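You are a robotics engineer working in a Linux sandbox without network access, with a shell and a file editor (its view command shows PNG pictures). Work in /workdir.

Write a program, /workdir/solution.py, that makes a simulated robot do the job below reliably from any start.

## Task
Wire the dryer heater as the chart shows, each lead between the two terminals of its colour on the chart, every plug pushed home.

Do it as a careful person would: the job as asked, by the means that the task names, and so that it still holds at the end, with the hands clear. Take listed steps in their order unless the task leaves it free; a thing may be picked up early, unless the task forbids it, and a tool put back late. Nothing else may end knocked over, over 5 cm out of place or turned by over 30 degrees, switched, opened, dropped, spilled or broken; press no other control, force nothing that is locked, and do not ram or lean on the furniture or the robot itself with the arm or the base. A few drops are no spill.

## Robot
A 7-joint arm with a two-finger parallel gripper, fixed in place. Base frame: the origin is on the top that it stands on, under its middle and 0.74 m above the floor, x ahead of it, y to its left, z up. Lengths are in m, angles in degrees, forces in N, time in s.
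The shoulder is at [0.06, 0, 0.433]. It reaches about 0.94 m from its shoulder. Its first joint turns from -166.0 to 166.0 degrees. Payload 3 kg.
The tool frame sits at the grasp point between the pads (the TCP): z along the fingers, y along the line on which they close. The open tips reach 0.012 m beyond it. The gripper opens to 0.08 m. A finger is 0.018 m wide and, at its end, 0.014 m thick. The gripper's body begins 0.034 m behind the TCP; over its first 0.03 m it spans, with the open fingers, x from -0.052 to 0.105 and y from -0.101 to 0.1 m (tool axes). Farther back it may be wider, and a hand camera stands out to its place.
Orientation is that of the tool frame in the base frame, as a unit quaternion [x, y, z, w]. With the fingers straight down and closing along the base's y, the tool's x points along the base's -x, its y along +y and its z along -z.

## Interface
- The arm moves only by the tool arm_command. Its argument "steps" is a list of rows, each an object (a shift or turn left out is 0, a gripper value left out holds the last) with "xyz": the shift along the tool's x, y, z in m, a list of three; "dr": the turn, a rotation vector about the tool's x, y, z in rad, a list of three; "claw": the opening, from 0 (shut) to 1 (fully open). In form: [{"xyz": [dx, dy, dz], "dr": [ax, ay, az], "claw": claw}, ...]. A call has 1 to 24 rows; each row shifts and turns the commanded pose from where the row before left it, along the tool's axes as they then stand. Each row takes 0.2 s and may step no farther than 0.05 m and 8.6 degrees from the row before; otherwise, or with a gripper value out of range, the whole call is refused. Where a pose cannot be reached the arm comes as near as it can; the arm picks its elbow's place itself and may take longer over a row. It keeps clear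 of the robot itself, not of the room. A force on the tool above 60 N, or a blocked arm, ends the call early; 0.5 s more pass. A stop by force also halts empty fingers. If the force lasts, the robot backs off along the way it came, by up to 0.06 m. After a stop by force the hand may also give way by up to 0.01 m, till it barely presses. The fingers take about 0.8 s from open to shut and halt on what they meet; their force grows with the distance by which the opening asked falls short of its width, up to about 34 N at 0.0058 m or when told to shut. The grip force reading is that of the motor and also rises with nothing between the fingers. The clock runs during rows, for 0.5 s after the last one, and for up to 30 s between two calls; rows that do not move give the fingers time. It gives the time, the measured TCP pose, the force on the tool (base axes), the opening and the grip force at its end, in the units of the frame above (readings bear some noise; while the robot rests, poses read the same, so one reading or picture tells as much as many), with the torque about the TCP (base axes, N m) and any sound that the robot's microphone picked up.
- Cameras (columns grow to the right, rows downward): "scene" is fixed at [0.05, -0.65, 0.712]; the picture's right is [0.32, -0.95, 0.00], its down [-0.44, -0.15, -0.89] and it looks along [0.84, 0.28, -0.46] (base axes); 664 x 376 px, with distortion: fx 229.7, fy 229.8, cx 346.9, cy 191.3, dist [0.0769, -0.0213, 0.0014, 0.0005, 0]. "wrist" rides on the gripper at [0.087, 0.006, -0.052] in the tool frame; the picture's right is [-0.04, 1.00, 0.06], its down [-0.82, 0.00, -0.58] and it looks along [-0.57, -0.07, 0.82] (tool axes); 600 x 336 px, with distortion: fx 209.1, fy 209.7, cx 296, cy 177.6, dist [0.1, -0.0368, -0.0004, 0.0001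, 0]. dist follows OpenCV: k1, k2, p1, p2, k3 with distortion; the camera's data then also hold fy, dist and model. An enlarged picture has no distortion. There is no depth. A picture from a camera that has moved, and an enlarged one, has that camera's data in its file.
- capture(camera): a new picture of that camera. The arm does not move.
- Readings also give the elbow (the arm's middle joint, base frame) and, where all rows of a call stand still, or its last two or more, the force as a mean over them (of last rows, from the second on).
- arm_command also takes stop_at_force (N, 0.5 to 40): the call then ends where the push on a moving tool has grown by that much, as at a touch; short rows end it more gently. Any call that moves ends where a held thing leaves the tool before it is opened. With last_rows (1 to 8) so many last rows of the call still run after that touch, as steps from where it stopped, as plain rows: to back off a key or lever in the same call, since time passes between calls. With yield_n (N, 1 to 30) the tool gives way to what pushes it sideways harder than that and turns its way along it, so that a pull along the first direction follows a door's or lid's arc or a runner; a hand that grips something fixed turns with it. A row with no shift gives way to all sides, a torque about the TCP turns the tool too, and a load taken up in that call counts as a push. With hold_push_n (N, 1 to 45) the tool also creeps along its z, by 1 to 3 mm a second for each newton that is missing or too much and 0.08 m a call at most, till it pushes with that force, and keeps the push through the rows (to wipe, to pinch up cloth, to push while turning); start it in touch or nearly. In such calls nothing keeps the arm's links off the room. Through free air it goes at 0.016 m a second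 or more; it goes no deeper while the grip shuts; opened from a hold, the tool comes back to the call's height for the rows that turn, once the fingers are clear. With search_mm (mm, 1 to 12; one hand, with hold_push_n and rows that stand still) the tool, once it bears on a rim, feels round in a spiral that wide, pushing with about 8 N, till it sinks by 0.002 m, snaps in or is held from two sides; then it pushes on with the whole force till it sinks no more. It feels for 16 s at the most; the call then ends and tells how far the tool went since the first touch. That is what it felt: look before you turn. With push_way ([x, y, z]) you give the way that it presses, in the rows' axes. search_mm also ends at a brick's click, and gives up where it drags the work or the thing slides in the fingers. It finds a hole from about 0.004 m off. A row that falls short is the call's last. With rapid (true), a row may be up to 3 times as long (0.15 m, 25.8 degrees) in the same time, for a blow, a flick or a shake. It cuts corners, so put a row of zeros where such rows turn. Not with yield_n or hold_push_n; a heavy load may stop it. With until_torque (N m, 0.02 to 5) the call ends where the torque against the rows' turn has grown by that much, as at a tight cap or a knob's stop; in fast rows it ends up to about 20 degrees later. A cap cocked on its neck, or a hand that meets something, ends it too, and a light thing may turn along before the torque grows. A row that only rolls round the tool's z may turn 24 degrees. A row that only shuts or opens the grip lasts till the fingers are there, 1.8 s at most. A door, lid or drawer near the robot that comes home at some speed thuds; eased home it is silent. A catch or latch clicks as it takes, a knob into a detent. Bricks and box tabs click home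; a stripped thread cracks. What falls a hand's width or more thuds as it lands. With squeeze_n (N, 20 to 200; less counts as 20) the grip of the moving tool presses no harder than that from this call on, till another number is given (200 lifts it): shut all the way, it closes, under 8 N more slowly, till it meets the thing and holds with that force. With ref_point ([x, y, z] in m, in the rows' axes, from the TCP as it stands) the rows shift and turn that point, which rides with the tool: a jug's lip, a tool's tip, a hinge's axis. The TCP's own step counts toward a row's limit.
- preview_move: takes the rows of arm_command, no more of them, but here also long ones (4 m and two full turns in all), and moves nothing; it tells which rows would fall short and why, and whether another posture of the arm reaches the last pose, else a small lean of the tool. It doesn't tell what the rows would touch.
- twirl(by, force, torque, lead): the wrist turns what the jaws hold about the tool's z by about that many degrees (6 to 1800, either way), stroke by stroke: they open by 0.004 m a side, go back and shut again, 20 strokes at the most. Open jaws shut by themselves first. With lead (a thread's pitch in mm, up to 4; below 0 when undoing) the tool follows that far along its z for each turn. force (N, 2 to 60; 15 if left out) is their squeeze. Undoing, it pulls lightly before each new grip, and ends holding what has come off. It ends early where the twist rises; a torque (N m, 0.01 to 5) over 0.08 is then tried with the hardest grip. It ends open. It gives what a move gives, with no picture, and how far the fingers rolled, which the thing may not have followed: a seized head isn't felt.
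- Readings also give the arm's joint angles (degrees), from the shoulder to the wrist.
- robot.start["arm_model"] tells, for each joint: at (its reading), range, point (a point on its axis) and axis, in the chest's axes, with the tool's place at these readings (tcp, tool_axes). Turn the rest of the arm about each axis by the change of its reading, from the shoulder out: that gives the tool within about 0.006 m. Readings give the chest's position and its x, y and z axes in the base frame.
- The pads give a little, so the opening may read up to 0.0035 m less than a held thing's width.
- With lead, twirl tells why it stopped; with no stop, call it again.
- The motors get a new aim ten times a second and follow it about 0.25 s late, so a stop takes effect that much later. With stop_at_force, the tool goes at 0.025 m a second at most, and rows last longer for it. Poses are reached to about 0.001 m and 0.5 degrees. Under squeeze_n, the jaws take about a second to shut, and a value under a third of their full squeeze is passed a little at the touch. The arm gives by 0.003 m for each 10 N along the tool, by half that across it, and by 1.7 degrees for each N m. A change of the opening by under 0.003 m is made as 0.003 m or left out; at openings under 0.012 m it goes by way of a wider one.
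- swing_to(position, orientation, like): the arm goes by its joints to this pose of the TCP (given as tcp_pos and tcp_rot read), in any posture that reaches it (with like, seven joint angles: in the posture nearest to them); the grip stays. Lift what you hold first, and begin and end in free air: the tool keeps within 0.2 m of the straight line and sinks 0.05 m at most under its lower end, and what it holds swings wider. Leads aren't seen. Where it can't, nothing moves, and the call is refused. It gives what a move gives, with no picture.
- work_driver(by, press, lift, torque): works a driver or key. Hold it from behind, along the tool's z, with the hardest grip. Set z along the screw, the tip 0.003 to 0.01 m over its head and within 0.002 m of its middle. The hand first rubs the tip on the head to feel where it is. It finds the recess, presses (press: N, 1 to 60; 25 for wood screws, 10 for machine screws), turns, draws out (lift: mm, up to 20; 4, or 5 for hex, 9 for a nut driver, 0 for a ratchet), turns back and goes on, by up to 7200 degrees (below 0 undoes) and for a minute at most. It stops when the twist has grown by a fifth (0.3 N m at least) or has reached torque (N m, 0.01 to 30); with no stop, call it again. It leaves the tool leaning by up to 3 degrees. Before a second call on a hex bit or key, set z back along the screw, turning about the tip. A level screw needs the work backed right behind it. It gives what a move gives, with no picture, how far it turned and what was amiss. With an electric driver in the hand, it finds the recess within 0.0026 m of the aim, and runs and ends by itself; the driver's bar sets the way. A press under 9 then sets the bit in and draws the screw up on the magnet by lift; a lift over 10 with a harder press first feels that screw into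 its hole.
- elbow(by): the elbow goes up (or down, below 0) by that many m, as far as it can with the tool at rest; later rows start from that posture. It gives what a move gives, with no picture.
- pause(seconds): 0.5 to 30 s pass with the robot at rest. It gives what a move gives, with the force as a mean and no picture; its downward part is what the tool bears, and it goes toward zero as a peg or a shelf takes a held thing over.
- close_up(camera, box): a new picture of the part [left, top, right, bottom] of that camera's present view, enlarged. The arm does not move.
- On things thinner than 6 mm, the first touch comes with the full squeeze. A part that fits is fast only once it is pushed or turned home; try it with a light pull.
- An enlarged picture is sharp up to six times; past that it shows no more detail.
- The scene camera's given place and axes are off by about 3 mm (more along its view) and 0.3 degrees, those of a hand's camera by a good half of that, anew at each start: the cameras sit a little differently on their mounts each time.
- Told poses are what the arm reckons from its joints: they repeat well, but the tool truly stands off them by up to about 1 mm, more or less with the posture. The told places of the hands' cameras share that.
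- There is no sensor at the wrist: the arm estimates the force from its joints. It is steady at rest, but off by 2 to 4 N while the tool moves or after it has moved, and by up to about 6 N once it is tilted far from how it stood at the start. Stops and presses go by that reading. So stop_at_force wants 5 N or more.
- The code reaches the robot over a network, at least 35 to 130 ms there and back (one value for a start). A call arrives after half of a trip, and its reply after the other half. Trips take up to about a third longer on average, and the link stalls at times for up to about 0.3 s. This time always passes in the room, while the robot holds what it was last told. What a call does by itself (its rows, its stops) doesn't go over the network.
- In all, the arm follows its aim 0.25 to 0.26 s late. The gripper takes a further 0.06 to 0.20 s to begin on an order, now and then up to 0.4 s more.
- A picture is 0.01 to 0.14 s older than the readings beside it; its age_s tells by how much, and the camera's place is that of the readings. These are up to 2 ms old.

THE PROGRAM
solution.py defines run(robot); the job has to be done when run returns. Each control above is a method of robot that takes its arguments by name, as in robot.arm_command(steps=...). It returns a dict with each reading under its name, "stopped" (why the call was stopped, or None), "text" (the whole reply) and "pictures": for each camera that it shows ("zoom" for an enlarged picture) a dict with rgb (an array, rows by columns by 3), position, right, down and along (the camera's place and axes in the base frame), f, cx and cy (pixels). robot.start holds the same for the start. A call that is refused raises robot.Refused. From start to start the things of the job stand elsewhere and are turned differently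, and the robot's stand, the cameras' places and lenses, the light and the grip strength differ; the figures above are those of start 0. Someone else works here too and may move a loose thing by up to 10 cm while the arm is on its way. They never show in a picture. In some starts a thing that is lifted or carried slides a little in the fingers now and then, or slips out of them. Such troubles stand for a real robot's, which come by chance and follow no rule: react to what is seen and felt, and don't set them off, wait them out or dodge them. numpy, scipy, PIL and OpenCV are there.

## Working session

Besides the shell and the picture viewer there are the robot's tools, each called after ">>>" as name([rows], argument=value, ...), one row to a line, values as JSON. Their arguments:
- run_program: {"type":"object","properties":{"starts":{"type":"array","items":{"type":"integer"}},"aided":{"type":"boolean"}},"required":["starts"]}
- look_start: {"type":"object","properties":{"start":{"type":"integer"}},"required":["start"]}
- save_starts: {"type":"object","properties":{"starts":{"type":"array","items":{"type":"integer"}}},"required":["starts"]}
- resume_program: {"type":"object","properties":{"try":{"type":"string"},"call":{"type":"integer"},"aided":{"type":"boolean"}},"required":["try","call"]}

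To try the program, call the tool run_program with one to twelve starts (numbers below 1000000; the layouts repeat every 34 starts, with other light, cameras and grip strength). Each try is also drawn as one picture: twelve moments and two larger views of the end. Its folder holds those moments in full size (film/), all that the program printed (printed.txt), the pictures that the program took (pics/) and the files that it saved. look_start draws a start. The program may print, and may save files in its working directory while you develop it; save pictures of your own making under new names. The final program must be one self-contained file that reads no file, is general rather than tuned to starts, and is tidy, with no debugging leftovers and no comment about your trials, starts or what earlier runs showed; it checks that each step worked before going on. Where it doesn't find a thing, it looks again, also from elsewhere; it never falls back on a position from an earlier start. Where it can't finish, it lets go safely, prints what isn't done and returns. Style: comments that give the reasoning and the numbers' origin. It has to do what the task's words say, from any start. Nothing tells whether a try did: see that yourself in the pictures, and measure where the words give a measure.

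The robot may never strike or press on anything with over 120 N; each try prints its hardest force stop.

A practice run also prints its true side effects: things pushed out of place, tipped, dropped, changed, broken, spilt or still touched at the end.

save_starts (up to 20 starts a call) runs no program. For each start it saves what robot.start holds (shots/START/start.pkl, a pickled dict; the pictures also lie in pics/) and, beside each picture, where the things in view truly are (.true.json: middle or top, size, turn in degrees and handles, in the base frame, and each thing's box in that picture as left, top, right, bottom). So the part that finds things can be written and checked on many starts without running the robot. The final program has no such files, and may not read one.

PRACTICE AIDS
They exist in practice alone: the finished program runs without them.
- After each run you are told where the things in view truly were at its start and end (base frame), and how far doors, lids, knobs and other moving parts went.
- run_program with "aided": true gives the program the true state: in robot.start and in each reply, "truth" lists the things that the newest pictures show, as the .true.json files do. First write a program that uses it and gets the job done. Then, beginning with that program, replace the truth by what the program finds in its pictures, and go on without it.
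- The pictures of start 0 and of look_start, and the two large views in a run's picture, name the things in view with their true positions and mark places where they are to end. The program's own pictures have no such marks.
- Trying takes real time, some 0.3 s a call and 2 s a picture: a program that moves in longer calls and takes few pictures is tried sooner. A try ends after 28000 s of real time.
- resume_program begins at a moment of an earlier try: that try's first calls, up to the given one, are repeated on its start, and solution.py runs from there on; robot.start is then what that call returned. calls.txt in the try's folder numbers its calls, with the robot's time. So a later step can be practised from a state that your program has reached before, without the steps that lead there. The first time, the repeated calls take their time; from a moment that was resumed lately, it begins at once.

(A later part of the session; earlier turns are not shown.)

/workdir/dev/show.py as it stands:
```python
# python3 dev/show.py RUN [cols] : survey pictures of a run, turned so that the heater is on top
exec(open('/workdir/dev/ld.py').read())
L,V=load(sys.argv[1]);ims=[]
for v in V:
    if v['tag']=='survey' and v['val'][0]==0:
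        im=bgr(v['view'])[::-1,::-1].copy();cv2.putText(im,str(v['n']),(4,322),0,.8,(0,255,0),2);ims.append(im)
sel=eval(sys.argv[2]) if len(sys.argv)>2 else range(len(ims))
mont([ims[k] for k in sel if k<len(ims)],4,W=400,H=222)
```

```bash
cd /workdir; dev/tx runs/017_*
```

```text
== runs/017_start1
red [17 -52] skew 10 lean 10 cost 0.49 CLEARING z5.1 y-26 p0.2 0.70 BETTER 10 10 0.0 T-1 -6.1 G10.1 LAY [170 -120 6] 0 0.34
yellow [-118 -168] skew 20 cost 0.64 CLEARING z5.9 y-8 p-1.4 0.64 T-0.9 -6.9 G10.3 LAY [30 -130 6] 0 0.33
yellow [-44 -165] cost 0.35 clutter 0.10 CLEARING z6 y60 p0.3 0.83 T-0.7 -6.7 G10.1 LAY [70 -100 6] 0 0.51
black [-29 -104] dist 0.06 cost 1.34 CORD 0.001 0.788584 T-1 -6.6 G2.5 LAY [-39 -210 6] 1 0.27
yellow [48 -117] skew 10 cost 0.08 clutter 0.03 z6.4 y57 p6.8 0.84 3 T9.6 3.5 T9.7 3.6 FAILED
black [-64 -140] cost 0.10 clutter 0.10 z5.5 y42 p-2.0 0.85 3 T-0.8 -6.4 G10.3 refused it found no way there; nothing moved ENTER 1 [-0.1 5.5 -0] PUSH 14.7 26N snap gap0.9 0.75
black [-124 -88] dist 0.05 skew 30 lean 12 cost 2.44 clutter 0.13 CORD 0.0 0.86780906 BETTER 30 12 0.0 T6.5 0.9 T5.7 0.1 FAILED
black [-191 -123] dist 0.13 cost 1.95 CORD 0.005 0.80991036 BETTER 0 0 0.13 T-0.9 -6.5 G2.8 LAY [-183 -159 6] -53 3.56 no stage [0.0896 -0.0073 0.0017] 0.3827694662315731
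black [-92 -98] skew -30 lean -10 cost 1.27 clutter 0.27 z8.2 y-90 p-4.4 0.86 BETTER -30 -10 0.93 T-0.9 -9.3 G10.6 ENTER 5 [0.5 -3.3 2.1] SEARCH [-1 6.2 3.1] it sank and bears again, or PUSH 9.4 28N snap gap-0.1 0.81
yellow [73 -92] cost 0.11 z5.3 y14 p-0.0 0.88 T-0.9 -6.2 G10.1 ENTER 7 [-0.2 5.8 -0] PUSH 12.8 19N snap gap1.1 0.91
yellow [188 -135] dist 0.16 cost 3.02 clutter 1.27 CORD 0.015 0.49665186 BETTER 0 0 0.17 T2.4 -3.2 G6.0 LAY [220 -112 6] 86 5.76 SNAG 0 SNAG 0.1
yellow [264 -68] cost 1.87 clutter 1.25 z5.7 y-50 p-0.2 0.82 T-0.7 -6.4 G10.3 ENTER 4 [0.2 7.4 0.2] PUSH 13.4 23N snap gap0.1 0.82
red [148 -116] cost 0.69 z4.7 y38 p-0.0 0.71 T-0.9 -5.7 G10.1 ENTER 2 [-0.3 5.6 -0.5] PUSH 14.8 24N snap gap2.1 0.83
red [-45 -142] dist 0.07 cost 1.57 CORD 0.0 0.77182734 T-1.1 -6.7 G2.3 LAY [-113 -202 6] -28 0.55
red [-87 -166] dist 0.03 cost 1.16 CORD 0.0 0.7705072 T-1 -6.6 G2.5 LAY [-90 -200 6] 0 0.38
red [-58 -174] cost 0.01 z5.3 y-53 p0.6 0.74 T-0.7 -6.0 G10.3 ENTER 3 [-0.1 5.6 0.5] PUSH 14.5 36N snap gap0.5 0.73
blue [266 4] dist 0.04 lean 12 cost 1.76 CORD 0.001 0.7898543 BETTER 0 12 0.0 T-1 -6.6 G3.0 LAY [240 -160 6] 0 0.32
blue [238 -114] cost 0.41 z4.8 y9 p-0.1 0.76 T-0.8 -5.7 G10.1 ENTER 6 [-0.3 8.2 -0.7] PUSH 13.6 21N snap gap0.9 0.81
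blue [215 -106] dist 0.04 skew 180 cost 1.54 clutter 0.03 CORD 0.0 0.7755803 BETTER 180 0 0.0 T-0.9 -6.5 G2.8 LAY [196 -160 6] 175 0.12
blue [207 -120] skew 10 cost 0.61 clutter 0.48 z4.9 y-31 p0.4 0.69 T-0.9 -5.8 G10.3 ENTER 8 [-0.3 6.1 -0.6] PUSH 12.7 26N snap gap1.9 0.76
== runs/017_start17
red [82 -114] cost 0.50 CLEARING z4.9 y12 p-0.4 0.81 T-0.5 -5.5 G10.2 LAY [170 -120 6] 0 0.18
blue [244 12] skew 30 lean 10 cost 1.14 clutter 0.27 z6.3 y-2 p1.0 0.81 BETTER 30 10 0.0 T-0.7 -7.0 G10.2 HELD BACK stopped in row 3: the force on the tool changed by as much as was asked; the commanded pose now lies LAY [140 -80 6] 0 0.38
blue [142 -74] cost 0.12 z4.7 y10 p0.9 0.77 T-0.6 -5.3 G10.4 ENTER 6 [-0.4 4.6 -0.4] PUSH 13.0 23N snap gap1.3 0.78
blue [238 -54] skew 30 lean 10 cost 1.16 clutter 0.53 z6.1 y-40 p-0.6 0.74 BETTER 20 10 0.0 T-0.6 -6.7 G10.2 ENTER 8 [-0.7 0.9 0.1] SEARCH [-0.3 2.5 0.3] it sank and bears again, or SEARCH [-1.4 3.8 0.6] it sank and bears again, or PUSH 10.9 24N snap gap2.5 0.8
yellow [-214 -86] dist 0.07 skew 30 lean 12 cost 2.57 CLEARING CORD 0.002 0.797608 BETTER 30 12 0.0 T-0.7 -6.3 G2.4 LAY [-128 -239 6] 10 0.55 refused it found no way there; nothing moved refused it found no way there; nothing moved refused it found no way there; nothing moved
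black [-48 -124] cost 0.04 z5.2 y3 p0.8 0.89 T-0.6 -5.8 G10.2 ENTER 5 [-0.3 4.8 -0.1] PUSH 13.6 25N snap gap1.7 0.9
black [-108 -111] skew -10 cost 0.15 z5.9 y56 p0.6 0.89 T-0.6 -6.5 G10.4 ENTER 1 [-0.2 4.3 0.6] PUSH 14.3 25N snap gap1.3 0.82
red [37 -128] cost 0.50 clutter 0.17 z6.3 y32 p-0.5 0.87 T-0.5 -6.8 G10.2 ENTER 2 [-0.1 1.2 -0.3] SEARCH [-0.5 7.7 1.1] it sank and bears again, or PUSH 13.9 29N snap gap1.7 0.83
red [40 -155] dist 0.09 cost 2.03 CORD -0.001 0.7673479 T-0.5 -6.1 G1.9 LAY [-56 -156 6] -73 0.78
red [0 -144] dist 0.03 skew 180 cost 1.45 clutter 0.03 CORD -0.001 0.75948566 BETTER 180 0 0.0 T-0.5 -6.1 G2.4 LAY [30 -200 6] -180 0.47
red [-17 -178] cost 0.13 z5.3 y158 p2.1 0.74 T-0.6 -5.8 G10.2 ENTER 3 [-0.2 3.1 0.6] PUSH 13.7 26N snap gap1.9 0.81
yellow [-136 -166] cost 0.54 z5.7 y7 p0.3 0.88 T-0.7 -6.4 G10.2 ENTER 7 [-0.7 4.2 0.2] PUSH 13.5 27N snap gap1.5 0.92
yellow [-6 -163] dist 0.09 cost 1.68 CORD 0.001 0.7560166 T-0.6 -6.2 G1.9 LAY [111 -180 6] 64 0.33
yellow [26 -143] cost 0.27 z5.4 y67 p-0.5 0.86 BETTER -10 0 0.0 T-0.5 -6.0 G10.4 ENTER 4 [-0.4 3.4 0.1] PUSH 11.9 25N snap gap-0.7 0.79
== runs/017_start43 no stage [-0.0862 0.0131 -0.0728] 0.4035853347904972
black [-124 -100] cost 0.18 z4.3 y-42 p1.2 0.70 T-0.8 -5.1 G10.8 ENTER 5 [-0.3 11.6 -0.2] PUSH 14.5 5N snap gap0.9 0.84
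black [-171 -30] skew -30 lean 10 cost 1.17 clutter 0.53 z4.6 y36 p0.9 0.75 BETTER -30 10 0.0 T-1.1 -5.7 G13.7 LAY [-30 -150 6] 0 0.43
black [-47 -122] cost 0.29 z4.7 y29 p-1.2 0.79 BETTER 0 0 0.27 T4.2 -0.6 T4.2 -0.6 G10.4 ENTER 1 [0.2 5.9 -0.7] PUSH 7.9 9N snap gap-1.1 0.76 no stage [0.0212 -0.0125 -0.0088] 0.12041413449303899
red [56 -86] cost 0.58 z6.6 y5 p0.9 0.71 T-0.7 -7.3 G10.4 ENTER 2 [-0.5 0.8 -0.1] SEARCH [-0.4 13.2 1.8] it sank and bears again, or PUSH 13.2 2N snap gap2.3 0.69
red [31 -104] dist 0.04 cost 1.81 clutter 0.10 CORD 0.001 0.75000656 T2.4 -3.2 G3.2 LAY [47 -140 6] -4 0.73
red [-67 -178] dist 0.17 cost 2.30 CORD 0.002 0.75973517 T-1.2 -6.8 G2.9 LAY [-110 -116 6] -91 3.85
red [32 -103] skew 10 lean 10 cost 1.44 clutter 0.23 z5.9 y-63 p-0.2 0.54 BETTER 10 10 0.0 T-1 -7.0 G10.4 ENTER 3 [-0.3 10.6 0.5] PUSH 13.4 8N snap gap0.3 0.78
blue [65 -148] cost 0.12 z6.1 y25 p0.5 0.61 T-0.5 -6.6 G10.4 ENTER 8 [-0.3 0.8 -0] SEARCH [-0.4 13.3 0.9] it sank and bears again, or PUSH 13.3 2N snap gap2.3 0.71
blue [14 -133] skew -10 cost 0.42 clutter 0.30 z5 y65 p0.1 0.54 BETTER -10 0 0.23 T2.9 -2.1 G10.4 ENTER 6 [-0.3 11.5 0.1] PUSH 13.2 7N snap gap1.1 0.71
yellow [-85 -201] dist 0.07 cost 2.29 CORD 0.001 0.731302 T-0.9 -6.5 G2.9 LAY [69 -200 6] 45 0.43
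yellow [-48 -169] cost 0.81 clutter 0.67 z4.2 y67 p0.4 0.74 BETTER 0 0 0.1 T3 -1.2 T2.9 -1.3 G10.4 ENTER 7 [-0.3 11 -0.8] PUSH 14.2 4N snap gap0.7 0.88
yellow [27 -123] dist 0.11 lean -20 cost 2.12 CORD -0.001 0.7769277 BETTER 0 -20 0.0 T-0.8 -6.4 G2.9 LAY [139 -152 6] 84 0.28
yellow [28 -159] skew -10 cost 1.39 clutter 1.50 z6.3 y120 p-3.9 0.70 T-0.7 -7.2 G10.8 ENTER 4 [-0.2 12.2 0.3] PUSH 13.7 8N snap gap0.3 0.79
== runs/017_start6
red [-5 -104] cost 0.24 CLEARING z5.4 y-21 p-1.6 0.83 T-1.4 -6.8 G10.4 LAY [20 -150 6] 0 0.37
red [20 -148] cost 0.42 clutter 0.13 CLEARING z4.7 y-4 p1.4 0.81 BETTER 10 0 0.03 T-1.4 -6.1 G10.1 LAY [120 -130 6] 0 0.45
black [-83 -44] skew -20 lean 10 cost 0.36 z4.7 y25 p0.9 0.87 BETTER -20 10 0.0 T-1.6 -6.3 G10.1 ENTER 5 [-0.1 6.9 0.1] PUSH 11.8 9N snap gap1.3 0.9
black [-132 -64] skew -20 lean 10 cost 0.29 z3.9 y44 p0.1 0.89 BETTER -20 10 0.0 T-1.8 -5.7 G10.4 ENTER 1 [0.2 7.6 -1.1] PUSH 10.4 8N snap gap-2.3 0.83
red [69 -136] skew -10 cost 0.60 clutter 0.13 z5.2 y30 p0.9 0.78 BETTER 10 0 0.0 T-1.5 -6.6 G10.1 ENTER 2 [0.2 8.7 -0] PUSH 13.5 9N snap gap0.7 0.77
red [-6 -129] skew -30 lean -10 cost 0.72 clutter 0.13 z7.8 y-99 p-13.8 0.86 BETTER -10 0 0.03 T2.5 -5.9 G10.1 ENTER 3 [-0.4 4.1 -0.4] PUSH 14.6 26N snap gap-1.5 0.8
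yellow [-215 -114] cost 0.77 z4.3 y-26 p0.6 0.84 T-1.8 -6.1 G10.1 ENTER 7 [-0.2 9.5 -0.3] PUSH 14.2 10N snap gap2.1 0.87
yellow [-20 -164] dist 0.09 cost 1.70 clutter 0.01 CORD 0.001 0.7863287 T-1.5 -7.1 G2.8 LAY [120 -171 6] 63 0.31
yellow [34 -137] cost 0.17 z4.9 y67 p0.3 0.77 T-1.6 -6.4 G10.4 ENTER 4 [-0.3 10.4 -0] PUSH 15.1 9N snap gap-0.7 0.69
blue [225 -120] cost 1.03 clutter 0.82 z4.8 y-18 p1.0 0.79 T-1.2 -6.0 G10.1 ENTER 8 [-0.1 9.5 -0.3] PUSH 14.6 7N snap gap2.1 0.77
blue [103 -103] dist 0.1 skew 180 lean -20 cost 6.73 clutter 5.39 CORD 0.0 0.79666626 BETTER 180 -20 2.12 T-0.4 -6.0 G3.4 LAY [161 -180 6] 175 0.78 HELD BACK stopped in row 2: the force on the tool changed by as much as was asked; the commanded pose now lies FAILED
blue [101 -156] dist 0.15 cost 2.10 CORD 0.001 0.7726066 T-1.3 -6.9 G2.8 LAY [103 -219 6] -22 10.03 HELD BACK stopped in row 5: the force on the tool changed by as much as was asked; the commanded pose now lies FAILED
blue [142 -143] dist 0.21 skew 180 cost 2.40 clutter 0.01 CORD 0.0 0.7403707 BETTER 180 0 0.0 T-1.2 -6.8 G2.2 LAY [19 -252 6] 145 22.86 FAILED FAILED FAILED FAILED FAILED FAILED FAILED
```

```bash
cd /workdir; grep SURVEY runs/017_start6/dbg.txt | sed -n '8p;10,14p' | tr -s ' '; python3 dev/show.py 017_start6 "[0,5,7,9,10,11,12,13]"; cp /tmp/m.png /tmp/m1.png; python3 dev/show.py 017_start1 "[0,3,4,6,10,13,16,18]"; python3 -c "
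import cv2,numpy as np;cv2.imwrite('/tmp/m.png',np.vstack([cv2.imread('/tmp/m1.png'),cv2.imread('/tmp/m.png')]))"
```

```text
SURVEY yel[-106. -132.]66/0.88 blu[174. -98.]-18/0.99 blu[ 228. -116.]-18/0.97 front -0.286
SURVEY blu[ 226. -118.]-18/0.99 blu[174. -98.]-18/0.98 front -0.286
SURVEY blu[176. -32.]-48/0.95 front -0.286
SURVEY blu[178. -38.]-48/0.98 front -0.286
SURVEY blu[172. -36.]-42/1.00 front -0.286
SURVEY front -0.286
```

View /tmp/m.png

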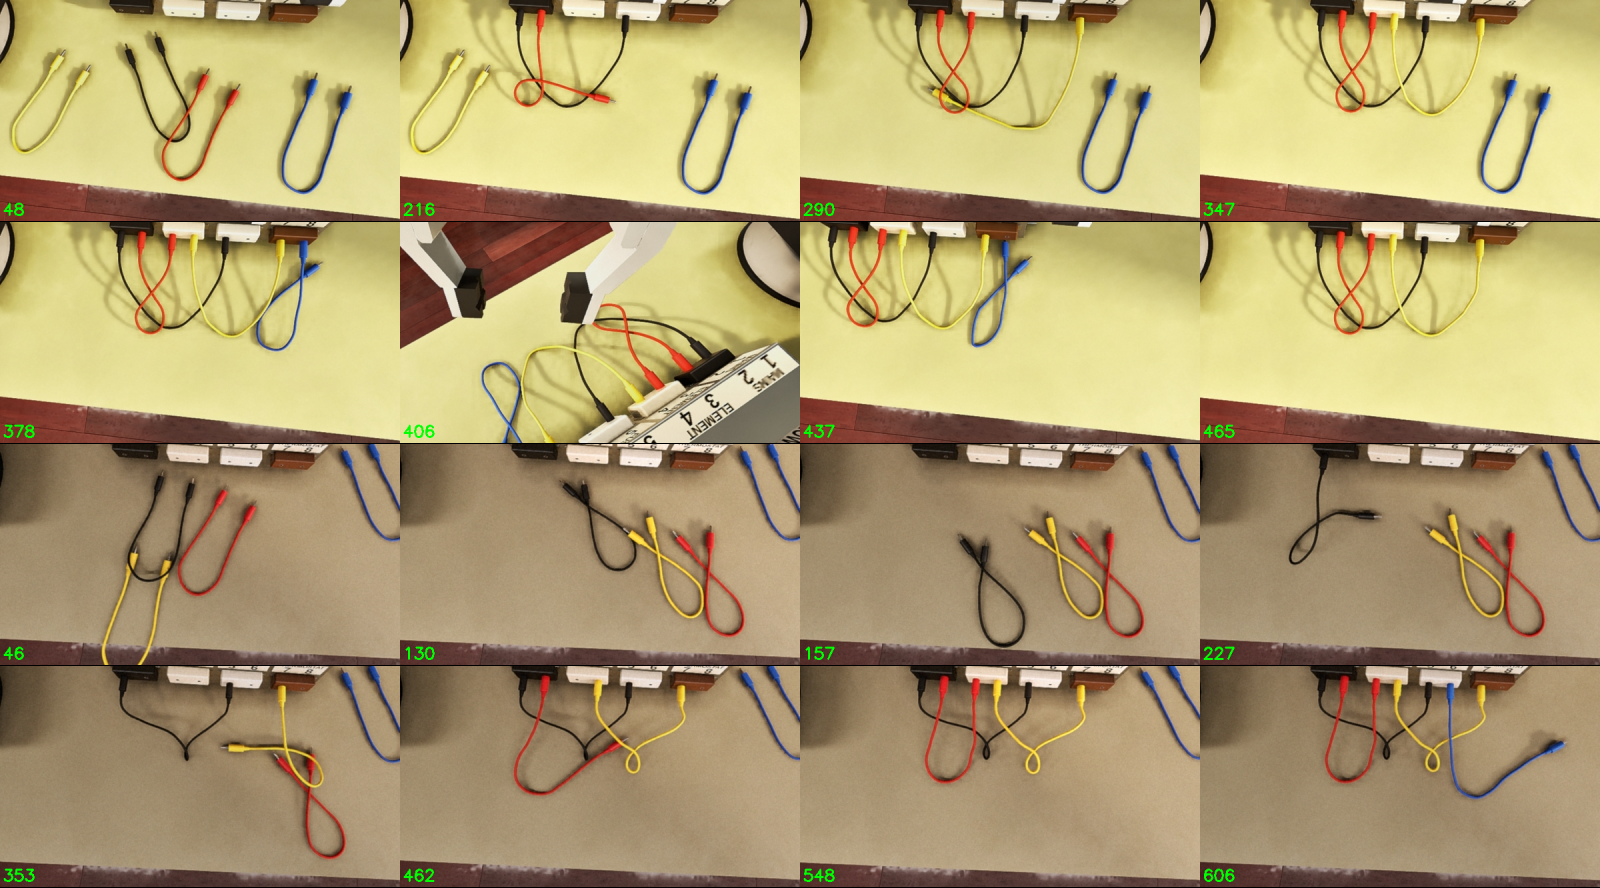

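```bash
cd /workdir; ls; ls dev runs; wc -l dev/p*.py; cat dev/mk; cat dev/p1_core.py dev/p2_arm.py
```

```text
__pycache__
dev
pics
runs
shots
solution.py
start0
dev:
all.py
ld.py
lib0.py
lib1.py
mk
mont.py
p1_core.py
p2_arm.py
p3_find.py
p4_see.py
p5_job.py
p6_job.py
rec.py
show.py
t_fing.py
t_fit.py
tri.py
tx
x1.py
x2.py
x3.py

runs:
002_start1
005_start0
006_start0
007_start0
008_start0
009_start0
010_start0
011_start0
011_start5
011_start9
012_start0
013_start0
014_start0
015_start17
015_start24
015_start43
015_start6
016_start0
017_start1
017_start17
017_start43
017_start6
  122 dev/p1_core.py
  253 dev/p2_arm.py
  139 dev/p3_find.py
  226 dev/p4_see.py
   71 dev/p5_job.py
  474 dev/p6_job.py
 1285 total
#!/bin/bash
cd /workdir; cat dev/p[0-9]*.py "$@" dev/rec.py > solution.py; python3 -m pyflakes solution.py 2>/dev/null; python3 -m py_compile solution.py
"""Wire the dryer heater: read the chart, then push each lead's two plugs into their sockets.

Everything is measured with the hand's camera, as the arm often stands in the scene camera's way.
Lengths are in metres (MM turns millimetres into them), angles in degrees, forces in newtons.
"""
import itertools

import cv2
import numpy as np
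from scipy import ndimage
from scipy.optimize import least_squares, minimize
from scipy.spatial.transform import Rotation

MM = 0.001
UP = np.array([0.0, 0.0, 1.0])

# The parts' shapes, as measured in enlarged pictures. Their size varies by some percent, so they
# are multiplied by a scale that is measured on the row of sockets.
# Heater frame: origin on the bench under the middle of that row, x from socket 1 to socket 8,
# y into the heater, z up.
BLOCK_X = np.array([-123.2, -41.1, 41.1, 123.2]) * MM
SOCKET_X = (BLOCK_X[:, None] + np.array([-16.85, 16.85]) * MM).ravel()
SOCKET_Z = 41.5 * MM
HEATER_TOP = 88 * MM
PLUG_RADIUS = 5.6 * MM
BARREL, PIN, BOOT = 24.5 * MM, 12.7 * MM, 10 * MM
BOOT_RADIUS, CORD_RADIUS = 4 * MM, 2 * MM


class Stuck(Exception):
    """The job cannot go on."""


# ---------------------------------------------------------------- geometry and pictures

def unit(v):
    v = np.asarray(v, float)
    return v / np.linalg.norm(v, axis=-1, keepdims=True)


def heading(yaw):
    return np.array([np.cos(np.radians(yaw)), np.sin(np.radians(yaw)), 0.0])


def yaw_of(v):
    return float(np.degrees(np.arctan2(v[1], v[0])))


def wrap(angle):
    return (angle + 180) % 360 - 180


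def tool_axes(yaw, lean=0.0):
    """The hand facing along `yaw`, its camera at the rear, the fingertips `lean` degrees ahead."""
    ahead, t = heading(yaw), np.radians(lean)
    z = ahead * np.sin(t) - UP * np.cos(t)
    x = -ahead * np.cos(t) - UP * np.sin(t)
    return np.column_stack([x, np.cross(z, x), z])


def lattice(origin, a, a_steps, b, b_steps):
    """Points of a plane, as a picture: columns run along `a`, rows along `b`."""
    return (origin + np.asarray(a_steps)[None, :, None] * a
            + np.asarray(b_steps)[:, None, None] * b)


def corners(box):
    return np.array(list(itertools.product(*box)), float)


def smooth(image, sigma):
    return cv2.GaussianBlur(np.asarray(image, np.float32), (0, 0), sigma)


class View:
    """A picture with its camera. `hidden` are convex sets of points that block the sight."""

    def __init__(self, picture, shift=0.0, hidden=()):
        self.rgb = np.asarray(picture["rgb"], np.float32)
        self.place = np.asarray(picture["position"], float) + shift
        self.axes = np.array([picture[k] for k in ("right", "down", "along")], float)
        self.focal = np.array([picture["f"], picture.get("fy", picture["f"])], float)
        self.centre = np.array([picture["cx"], picture["cy"]], float)
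        self.dist = np.asarray(picture.get("dist", np.zeros(5)), float)
        self.size = np.array(self.rgb.shape[1::-1])
        self.clear = np.ones(self.rgb.shape[:2], np.uint8)
        self.hide(hidden)

    def hide(self, shapes):
        for points in shapes:
            # Only the part of a shape that is before the camera can be projected.
            depth = (points - self.place) @ self.axes[2] - 0.01
            cuts = [points[a] + (points[b] - points[a]) * depth[a] / (depth[a] - depth[b])
                    for a in np.flatnonzero(depth > 0) for b in np.flatnonzero(depth <= 0)]
            if (depth > 0).any():
                hull = cv2.convexHull(self.project([*points[depth > 0], *cuts]).astype(np.int32))
                cv2.fillConvexPoly(self.clear, hull, 0)
        return self

    def project(self, points):
        local = (np.asarray(points) - self.place) @ self.axes.T
        depth = np.maximum(local[..., 2], MM)
        x, y = local[..., 0] / depth, local[..., 1] / depth
        if self.dist.any():
            # The lens polynomial folds back beyond the picture's corners, so it is held there.
            k1, k2, p1, p2, k3 = self.dist
            r2 = np.minimum(x * x + y * y, np.sum((self.size / 2 / self.focal) ** 2))
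            gain = 1 + r2 * (k1 + r2 * (k2 + r2 * k3))
            x, y = (x * gain + 2 * p1 * x * y + p2 * (r2 + 2 * x * x),
                    y * gain + 2 * p2 * x * y + p1 * (r2 + 2 * y * y))
        pixels = np.clip(np.stack([x, y], -1) * self.focal + self.centre, -2e5, 2e5)
        return np.where(depth[..., None] > MM, pixels, -2e5)

    def sample(self, points):
        """The colours at these points of the room, and whether each is in sight."""
        pixels = self.project(points).astype(np.float32)
        shape = pixels.shape[:-1]
        pixels = pixels.reshape(-1, shape[-1], 2)
        rgb = cv2.remap(self.rgb, pixels, None, cv2.INTER_LINEAR, borderMode=cv2.BORDER_REPLICATE)
        seen = cv2.remap(self.clear, pixels, None, cv2.INTER_NEAREST)
        return rgb.reshape(shape + (3,)), seen.reshape(shape) > 0


# ---------------------------------------------------------------- the arm

FULL_OPENING = 0.08
FINGER_TIP = 11.7 * MM       # how far the fingers reach beyond the TCP, by touch
PAD_HALF = 9 * MM            # half a finger's width
FINGER_THICK = 14 * MM
SHOULDER = np.array([0.06, 0.0, 0.433])
# The robot's own stand, base frame: the plate with what it bears, and the round foot under it.
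PLATE = [(-0.19, 0.153), (-0.128, 0.218), (0.065, 0.25)]
FOOT = np.array([heading(yaw) * 0.134 + UP * z for yaw in range(0, 360, 15) for z in (-0.01, 0.02)])


def finger_shapes(opening):
    """Each finger's tip and its slanting shank as corner points in tool axes, with some margin."""
    shapes = []
    for side in (-1, 1):
        tip = corners([(-11, 11), (-1.5, 16), (-9, 14)])
        root = corners([(-13, 13), (12, 29), (-38, -24)])
        shank = np.vstack([corners([(-12, 12), (5, 18), (-5,)]), root])
        shapes += [(part * MM + [0, opening / 2, 0]) * [1, side, 1] for part in (tip, shank)]
    return shapes


class Kinematics:
    """The arm's joints, to choose a posture: left to itself the arm winds up against its stops."""

    def __init__(self, start):
        model, chest = start["arm_model"], np.array(start["chest position"])
        self.at, self.range = np.array(model["at"]), np.array(model["range"]).T
        self.points = np.array(model["point"] + [model["tcp"]]) + chest
        self.hinges = unit(model["axis"])
        self.tool = Rotation.from_quat(start["tcp_rot"]).as_matrix()

    def forward(self, joints):
        """For many postures: the places of the joints and the TCP, the joint axes, the tool axes."""
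        turn = np.tile(np.eye(3), (len(joints), 1, 1))
        places, hinges = [turn @ self.points[0]], []
        for k, angle in enumerate(np.radians(joints - self.at).T):
            hinges.append(turn @ self.hinges[k])
            turn = turn @ Rotation.from_rotvec(angle[:, None] * self.hinges[k]).as_matrix()
            places.append(places[-1] + turn @ (self.points[k + 1] - self.points[k]))
        return np.stack(places, 1), np.stack(hinges, 1), turn @ self.tool

    def solve(self, joints, place, axes):
        """From each posture the nearest one with this tool pose, and its cost (inf: none)."""
        low, high = self.range
        for _ in range(25):
            joints = np.clip(joints, low + 2, high - 2)
            places, hinges, tool = self.forward(joints)
            # A radian counts as 0.3 m.
            twist = Rotation.from_matrix(axes @ tool.transpose(0, 2, 1)).as_rotvec()
            error = np.hstack([place - places[:, 7], 0.3 * twist])
            rates = np.dstack([np.cross(hinges, places[:, 7:] - places[:, :7]), 0.3 * hinges])
            damped = rates.transpose(0, 2, 1) @ rates + 2e-4 * np.eye(6)
            step = np.degrees(rates @ np.linalg.solve(damped, error[..., None]))[..., 0]
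            joints = joints + step / np.maximum(np.abs(step).max(1, keepdims=True) / 25, 1)
        margin = np.minimum(joints - low, high - joints)
        elbow, wrist = places[:, 3], places[:, 5]
        # The robot refuses a wrist within about 0.2 m of its column; a high elbow clears the chart.
        cost = ((np.maximum(25 - margin, 0) ** 2).sum(1) / 100 + (joints[:, 2] / 70) ** 2
                + (joints[:, 4] / 100) ** 2 + (np.maximum(0.55 - elbow[:, 2], 0) / 0.08) ** 2
                + (np.maximum(0.25 - np.hypot(*(wrist - SHOULDER)[:, :2].T), 0) / 0.02) ** 2)
        return joints, np.where(np.linalg.norm(error, axis=1) < MM, cost, np.inf)

    def posture(self, poses, now):
        """The posture at the first pose from which the others are best reached, and its cost."""
        place, axes = poses[0]
        arm = yaw_of(place - SHOULDER)
        twist = yaw_of(axes[:, 1]) - 90 - arm
        joints = np.array([[arm - swivel, 35, swivel, 130, roll, 20, wrap(45 - twist - roll) - 45]
                           for swivel in (-30, 0, 30) for roll in range(-150, 151, 30)] + [now], float)
        first, cost = self.solve(joints, place, axes)
        joints = first
        for pose in poses[1:]:
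            joints, here = self.solve(joints, *pose)
            cost = np.maximum(cost, here)
        best = np.argmin(cost + np.abs(first - now).sum(1) / 500)
        return first[best], cost[best]

    def stages(self, start, goal, depth=3):
        """Postures from `start` to `goal` between which the tool keeps to a straight line."""
        middle = (start + goal) / 2
        places, _, tools = self.forward(np.array([start, middle, goal]))
        wanted = (places[0, 7] + places[2, 7]) / 2
        upright = Rotation.from_rotvec(np.cross(tools[1, :, 2], unit(tools[0, :, 2] + tools[2, :, 2])))
        stray = places[1, 7] - wanted
        if depth and (np.linalg.norm(stray) > 0.02 or stray[2] < -5 * MM or upright.magnitude() > 0.1
                      or abs(goal - start).max() > 100):
            (middle,), (cost,) = self.solve(middle[None], wanted, upright.as_matrix() @ tools[1])
            if np.isfinite(cost):
                return self.stages(start, middle, depth - 1) + self.stages(middle, goal, depth - 1)
            dbg('no stage', stray, upright.magnitude())
        return [goal]


class Arm:
    """Moves in the base frame, and pictures from the hand's camera."""

    def __init__(self, robot):
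        self.robot = robot
        self.heard = ""
        self.kinematics = Kinematics(robot.start)
        self.note(robot.start)
        camera = robot.start["pictures"]["wrist"]
        self.lens = camera
        self.camera_place = self.axes.T @ (camera["position"] - self.place)
        self.camera_axes = np.array([camera[k] for k in ("right", "down", "along")]) @ self.axes
        self.camera_error = np.zeros(3)

    def note(self, reply):
        self.place = np.array(reply["tcp_pos"], float)
        self.axes = Rotation.from_quat(reply["tcp_rot"]).as_matrix()
        self.force = np.array(reply["force"], float)
        self.opening = reply["grip_width"]
        self.joints = np.array(reply["joint angles"], float)
        self.stopped = reply["stopped"]
        self.heard += str(reply.get("heard", ""))

    def command(self, rows, **options):
        """Runs the rows; False if they were stopped."""
        for first in range(0, len(rows), 24):
            self.note(self.robot.arm_command(steps=rows[first:first + 24], **options))
            if self.stopped:
                return False
        return True

    @staticmethod
    def path(start, start_axes, goal, goal_axes, step):
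        """Rows along a straight line, each of at most `step` and 8 degrees."""
        turn = Rotation.from_matrix(start_axes.T @ goal_axes).as_rotvec()
        count = int(max(np.linalg.norm(goal - start) / step, np.degrees(np.linalg.norm(turn)) / 8)) + 1
        shift = start_axes.T @ (goal - start) / count
        return [{"xyz": Rotation.from_rotvec(-turn * k / count).apply(shift).tolist(),
                 "dr": (turn / count).tolist()} for k in range(count)]

    def is_at(self, place, axes):
        turn = Rotation.from_matrix(axes.T @ self.axes).magnitude()
        return np.linalg.norm(place - self.place) < 4 * MM and np.degrees(turn) < 3

    def move(self, goal, axes=None, step=0.03, **options):
        """Goes there in a straight line; False if it is stopped or falls short."""
        axes = self.axes if axes is None else axes
        return (self.command(self.path(self.place, self.axes, goal, axes, step), **options)
                and self.is_at(goal, axes))

    def shift(self, by, step=0.03, **options):
        return self.move(self.place + by, None, step, **options)

    def swing(self, joints):
        places, _, tools = self.kinematics.forward(joints[None])
        try:
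            self.note(self.robot.swing_to(position=places[0, 7].tolist(), like=joints.tolist(),
                                          orientation=Rotation.from_matrix(tools[0]).as_quat().tolist()))
        except self.robot.Refused as e:
            dbg('refused', e)
            return False
        return True

    def travel(self, place, axes, then=(), **guard):
        """Goes there into the posture that best suits the poses that follow; False if it can't.

        With a guard (stop_at_force) it goes by rows, except where the wrist has to roll over.
        """
        goal, cost = self.kinematics.posture([(place, axes), *then], self.joints)
        dbg('travel', place, round(yaw_of(-axes[:, 0])), goal.round(), round(cost, 1))
        stages = self.kinematics.stages(self.joints, goal) if np.isfinite(cost) else []
        for joints in stages:
            places, _, tools = self.kinematics.forward(joints[None])
            pose = places[0, 7], tools[0]
            straight = guard and abs(joints[4] - self.joints[4]) < 45 and not self.shortfall([pose])
            if straight or not self.swing(joints):
                if not straight and self.shortfall([pose]):
                    break
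                self.move(*pose, **guard)
            if self.stopped:
                return False
        return self.is_at(place, axes) or (not self.shortfall([(place, axes)])
                                           and self.move(place, axes, **guard))

    def shortfall(self, poses):
        """Why the arm could not go straight through these (place, axes); empty if it could."""
        rows, last = [], (self.place, self.axes)
        for place, axes in poses:
            rows.append({"xyz": (last[1].T @ (place - last[0])).tolist(),
                         "dr": Rotation.from_matrix(last[1].T @ axes).as_rotvec().tolist()})
            last = place, axes
        return str(self.robot.preview_move(steps=rows).get("would fall short", ""))

    def grip(self, opening):
        self.command([{"claw": float(np.clip(opening / FULL_OPENING, 0, 1))}, {}])

    def settle(self):
        """The arm creeps for a moment after a move, and a picture is older than its pose."""
        self.note(self.robot.pause(seconds=0.5))

    def looking_pose(self, target, yaw, dip, distance):
        """The tool pose that puts the camera `distance` from `target`, looking down by `dip`."""
        along = self.camera_axes[2]
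        axes = tool_axes(yaw, 90 - dip - np.degrees(np.arctan2(-along[0], along[2])))
        sight = heading(yaw) * np.cos(np.radians(dip)) - UP * np.sin(np.radians(dip))
        return target - sight * distance - axes @ self.camera_place, axes

    def as_view(self, picture):
        body = corners([(-0.02, 0.022), (-0.105, 0.105), (-0.06, -0.033)])
        hidden = [self.place + shape @ self.axes.T for shape in finger_shapes(self.opening) + [body]]
        return View(picture, self.axes @ self.camera_error, hidden)

    def picture(self):
        return self.as_view(self.robot.capture(camera="wrist")["pictures"]["wrist"])

    def close_up(self, points):
        """An enlarged picture of the part of the view that holds these points."""
        right, down, along = self.camera_axes @ self.axes.T
        whole = View(dict(self.lens, position=self.place + self.axes @ self.camera_place,
                          right=right, down=down, along=along), self.axes @ self.camera_error)
        pixels = np.clip(whole.project(points), 0, whole.size)
        middle = (pixels.min(0) + pixels.max(0)) / 2
        half = whole.size / 2 * np.clip(max(np.ptp(pixels, axis=0) / whole.size), 1 / 6, 1)
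        middle = np.clip(middle, half, whole.size - half)
        box = [int(round(v)) for v in (*(middle - half), *(middle + half))]
        return self.as_view(self.robot.close_up(camera="wrist", box=box)["pictures"]["zoom"])


    def calibrate(self):
        """The camera sits up to 3 mm off its told place. The fingers in its picture show how far."""
        shots = []
        for opening in (12 * MM, FULL_OPENING):
            self.grip(opening)
            self.settle()
            half = opening / 2 + FINGER_THICK
            tips = corners([(-PAD_HALF, PAD_HALF), (-half, half), (-PAD_HALF, FINGER_TIP)])
            shots.append((self.close_up(self.place + tips @ self.axes.T), self.place, self.axes, self.opening))
        # Two edges between a black pad and its white finger, in tool axes from the pad's face.
        run = np.linspace(-1, 1, 12)[:, None]
        edges = np.vstack([[9, 9.43, 2.5] + run * [0, 0, 3], [0, 8.06, -7] + run * [5, 0, 0]])

        def dullness(x, gaps):
            # x: the camera's error, and how far blur moves the edges outward, in mm.
            total = 0
            for (view, place, axes, opening), side in itertools.product(shots, (-1, 1)):
                outward = opening / 2 / MM + x[3] + np.array([gaps, np.negative(gaps)])
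                points = (edges + outward[..., None, None] * [0, 1, 0]) * [1, side, 1] - x[:3]
                white, black = np.sqrt(view.sample(place + points * MM @ axes.T)[0].mean(-1))
                total -= (white - black).mean()
            return total

        trials = corners([np.arange(-4, 4.1), np.arange(-4, 4.1, 0.5), np.arange(-4, 4.1, 2), (0,)])
        best = min(trials, key=lambda x: dullness(x, (0.3, 0.6, 0.9)))
        fit = minimize(dullness, best, args=((0.1, 0.2, 0.3, 0.4),), method="Nelder-Mead",
                       options={"initial_simplex": best + 0.4 * np.eye(5, 4)})
        self.camera_error = fit.x[:3] * MM
        keep('camera_error', self.camera_error); dbg('camera', fit.x, fit.fun)
```

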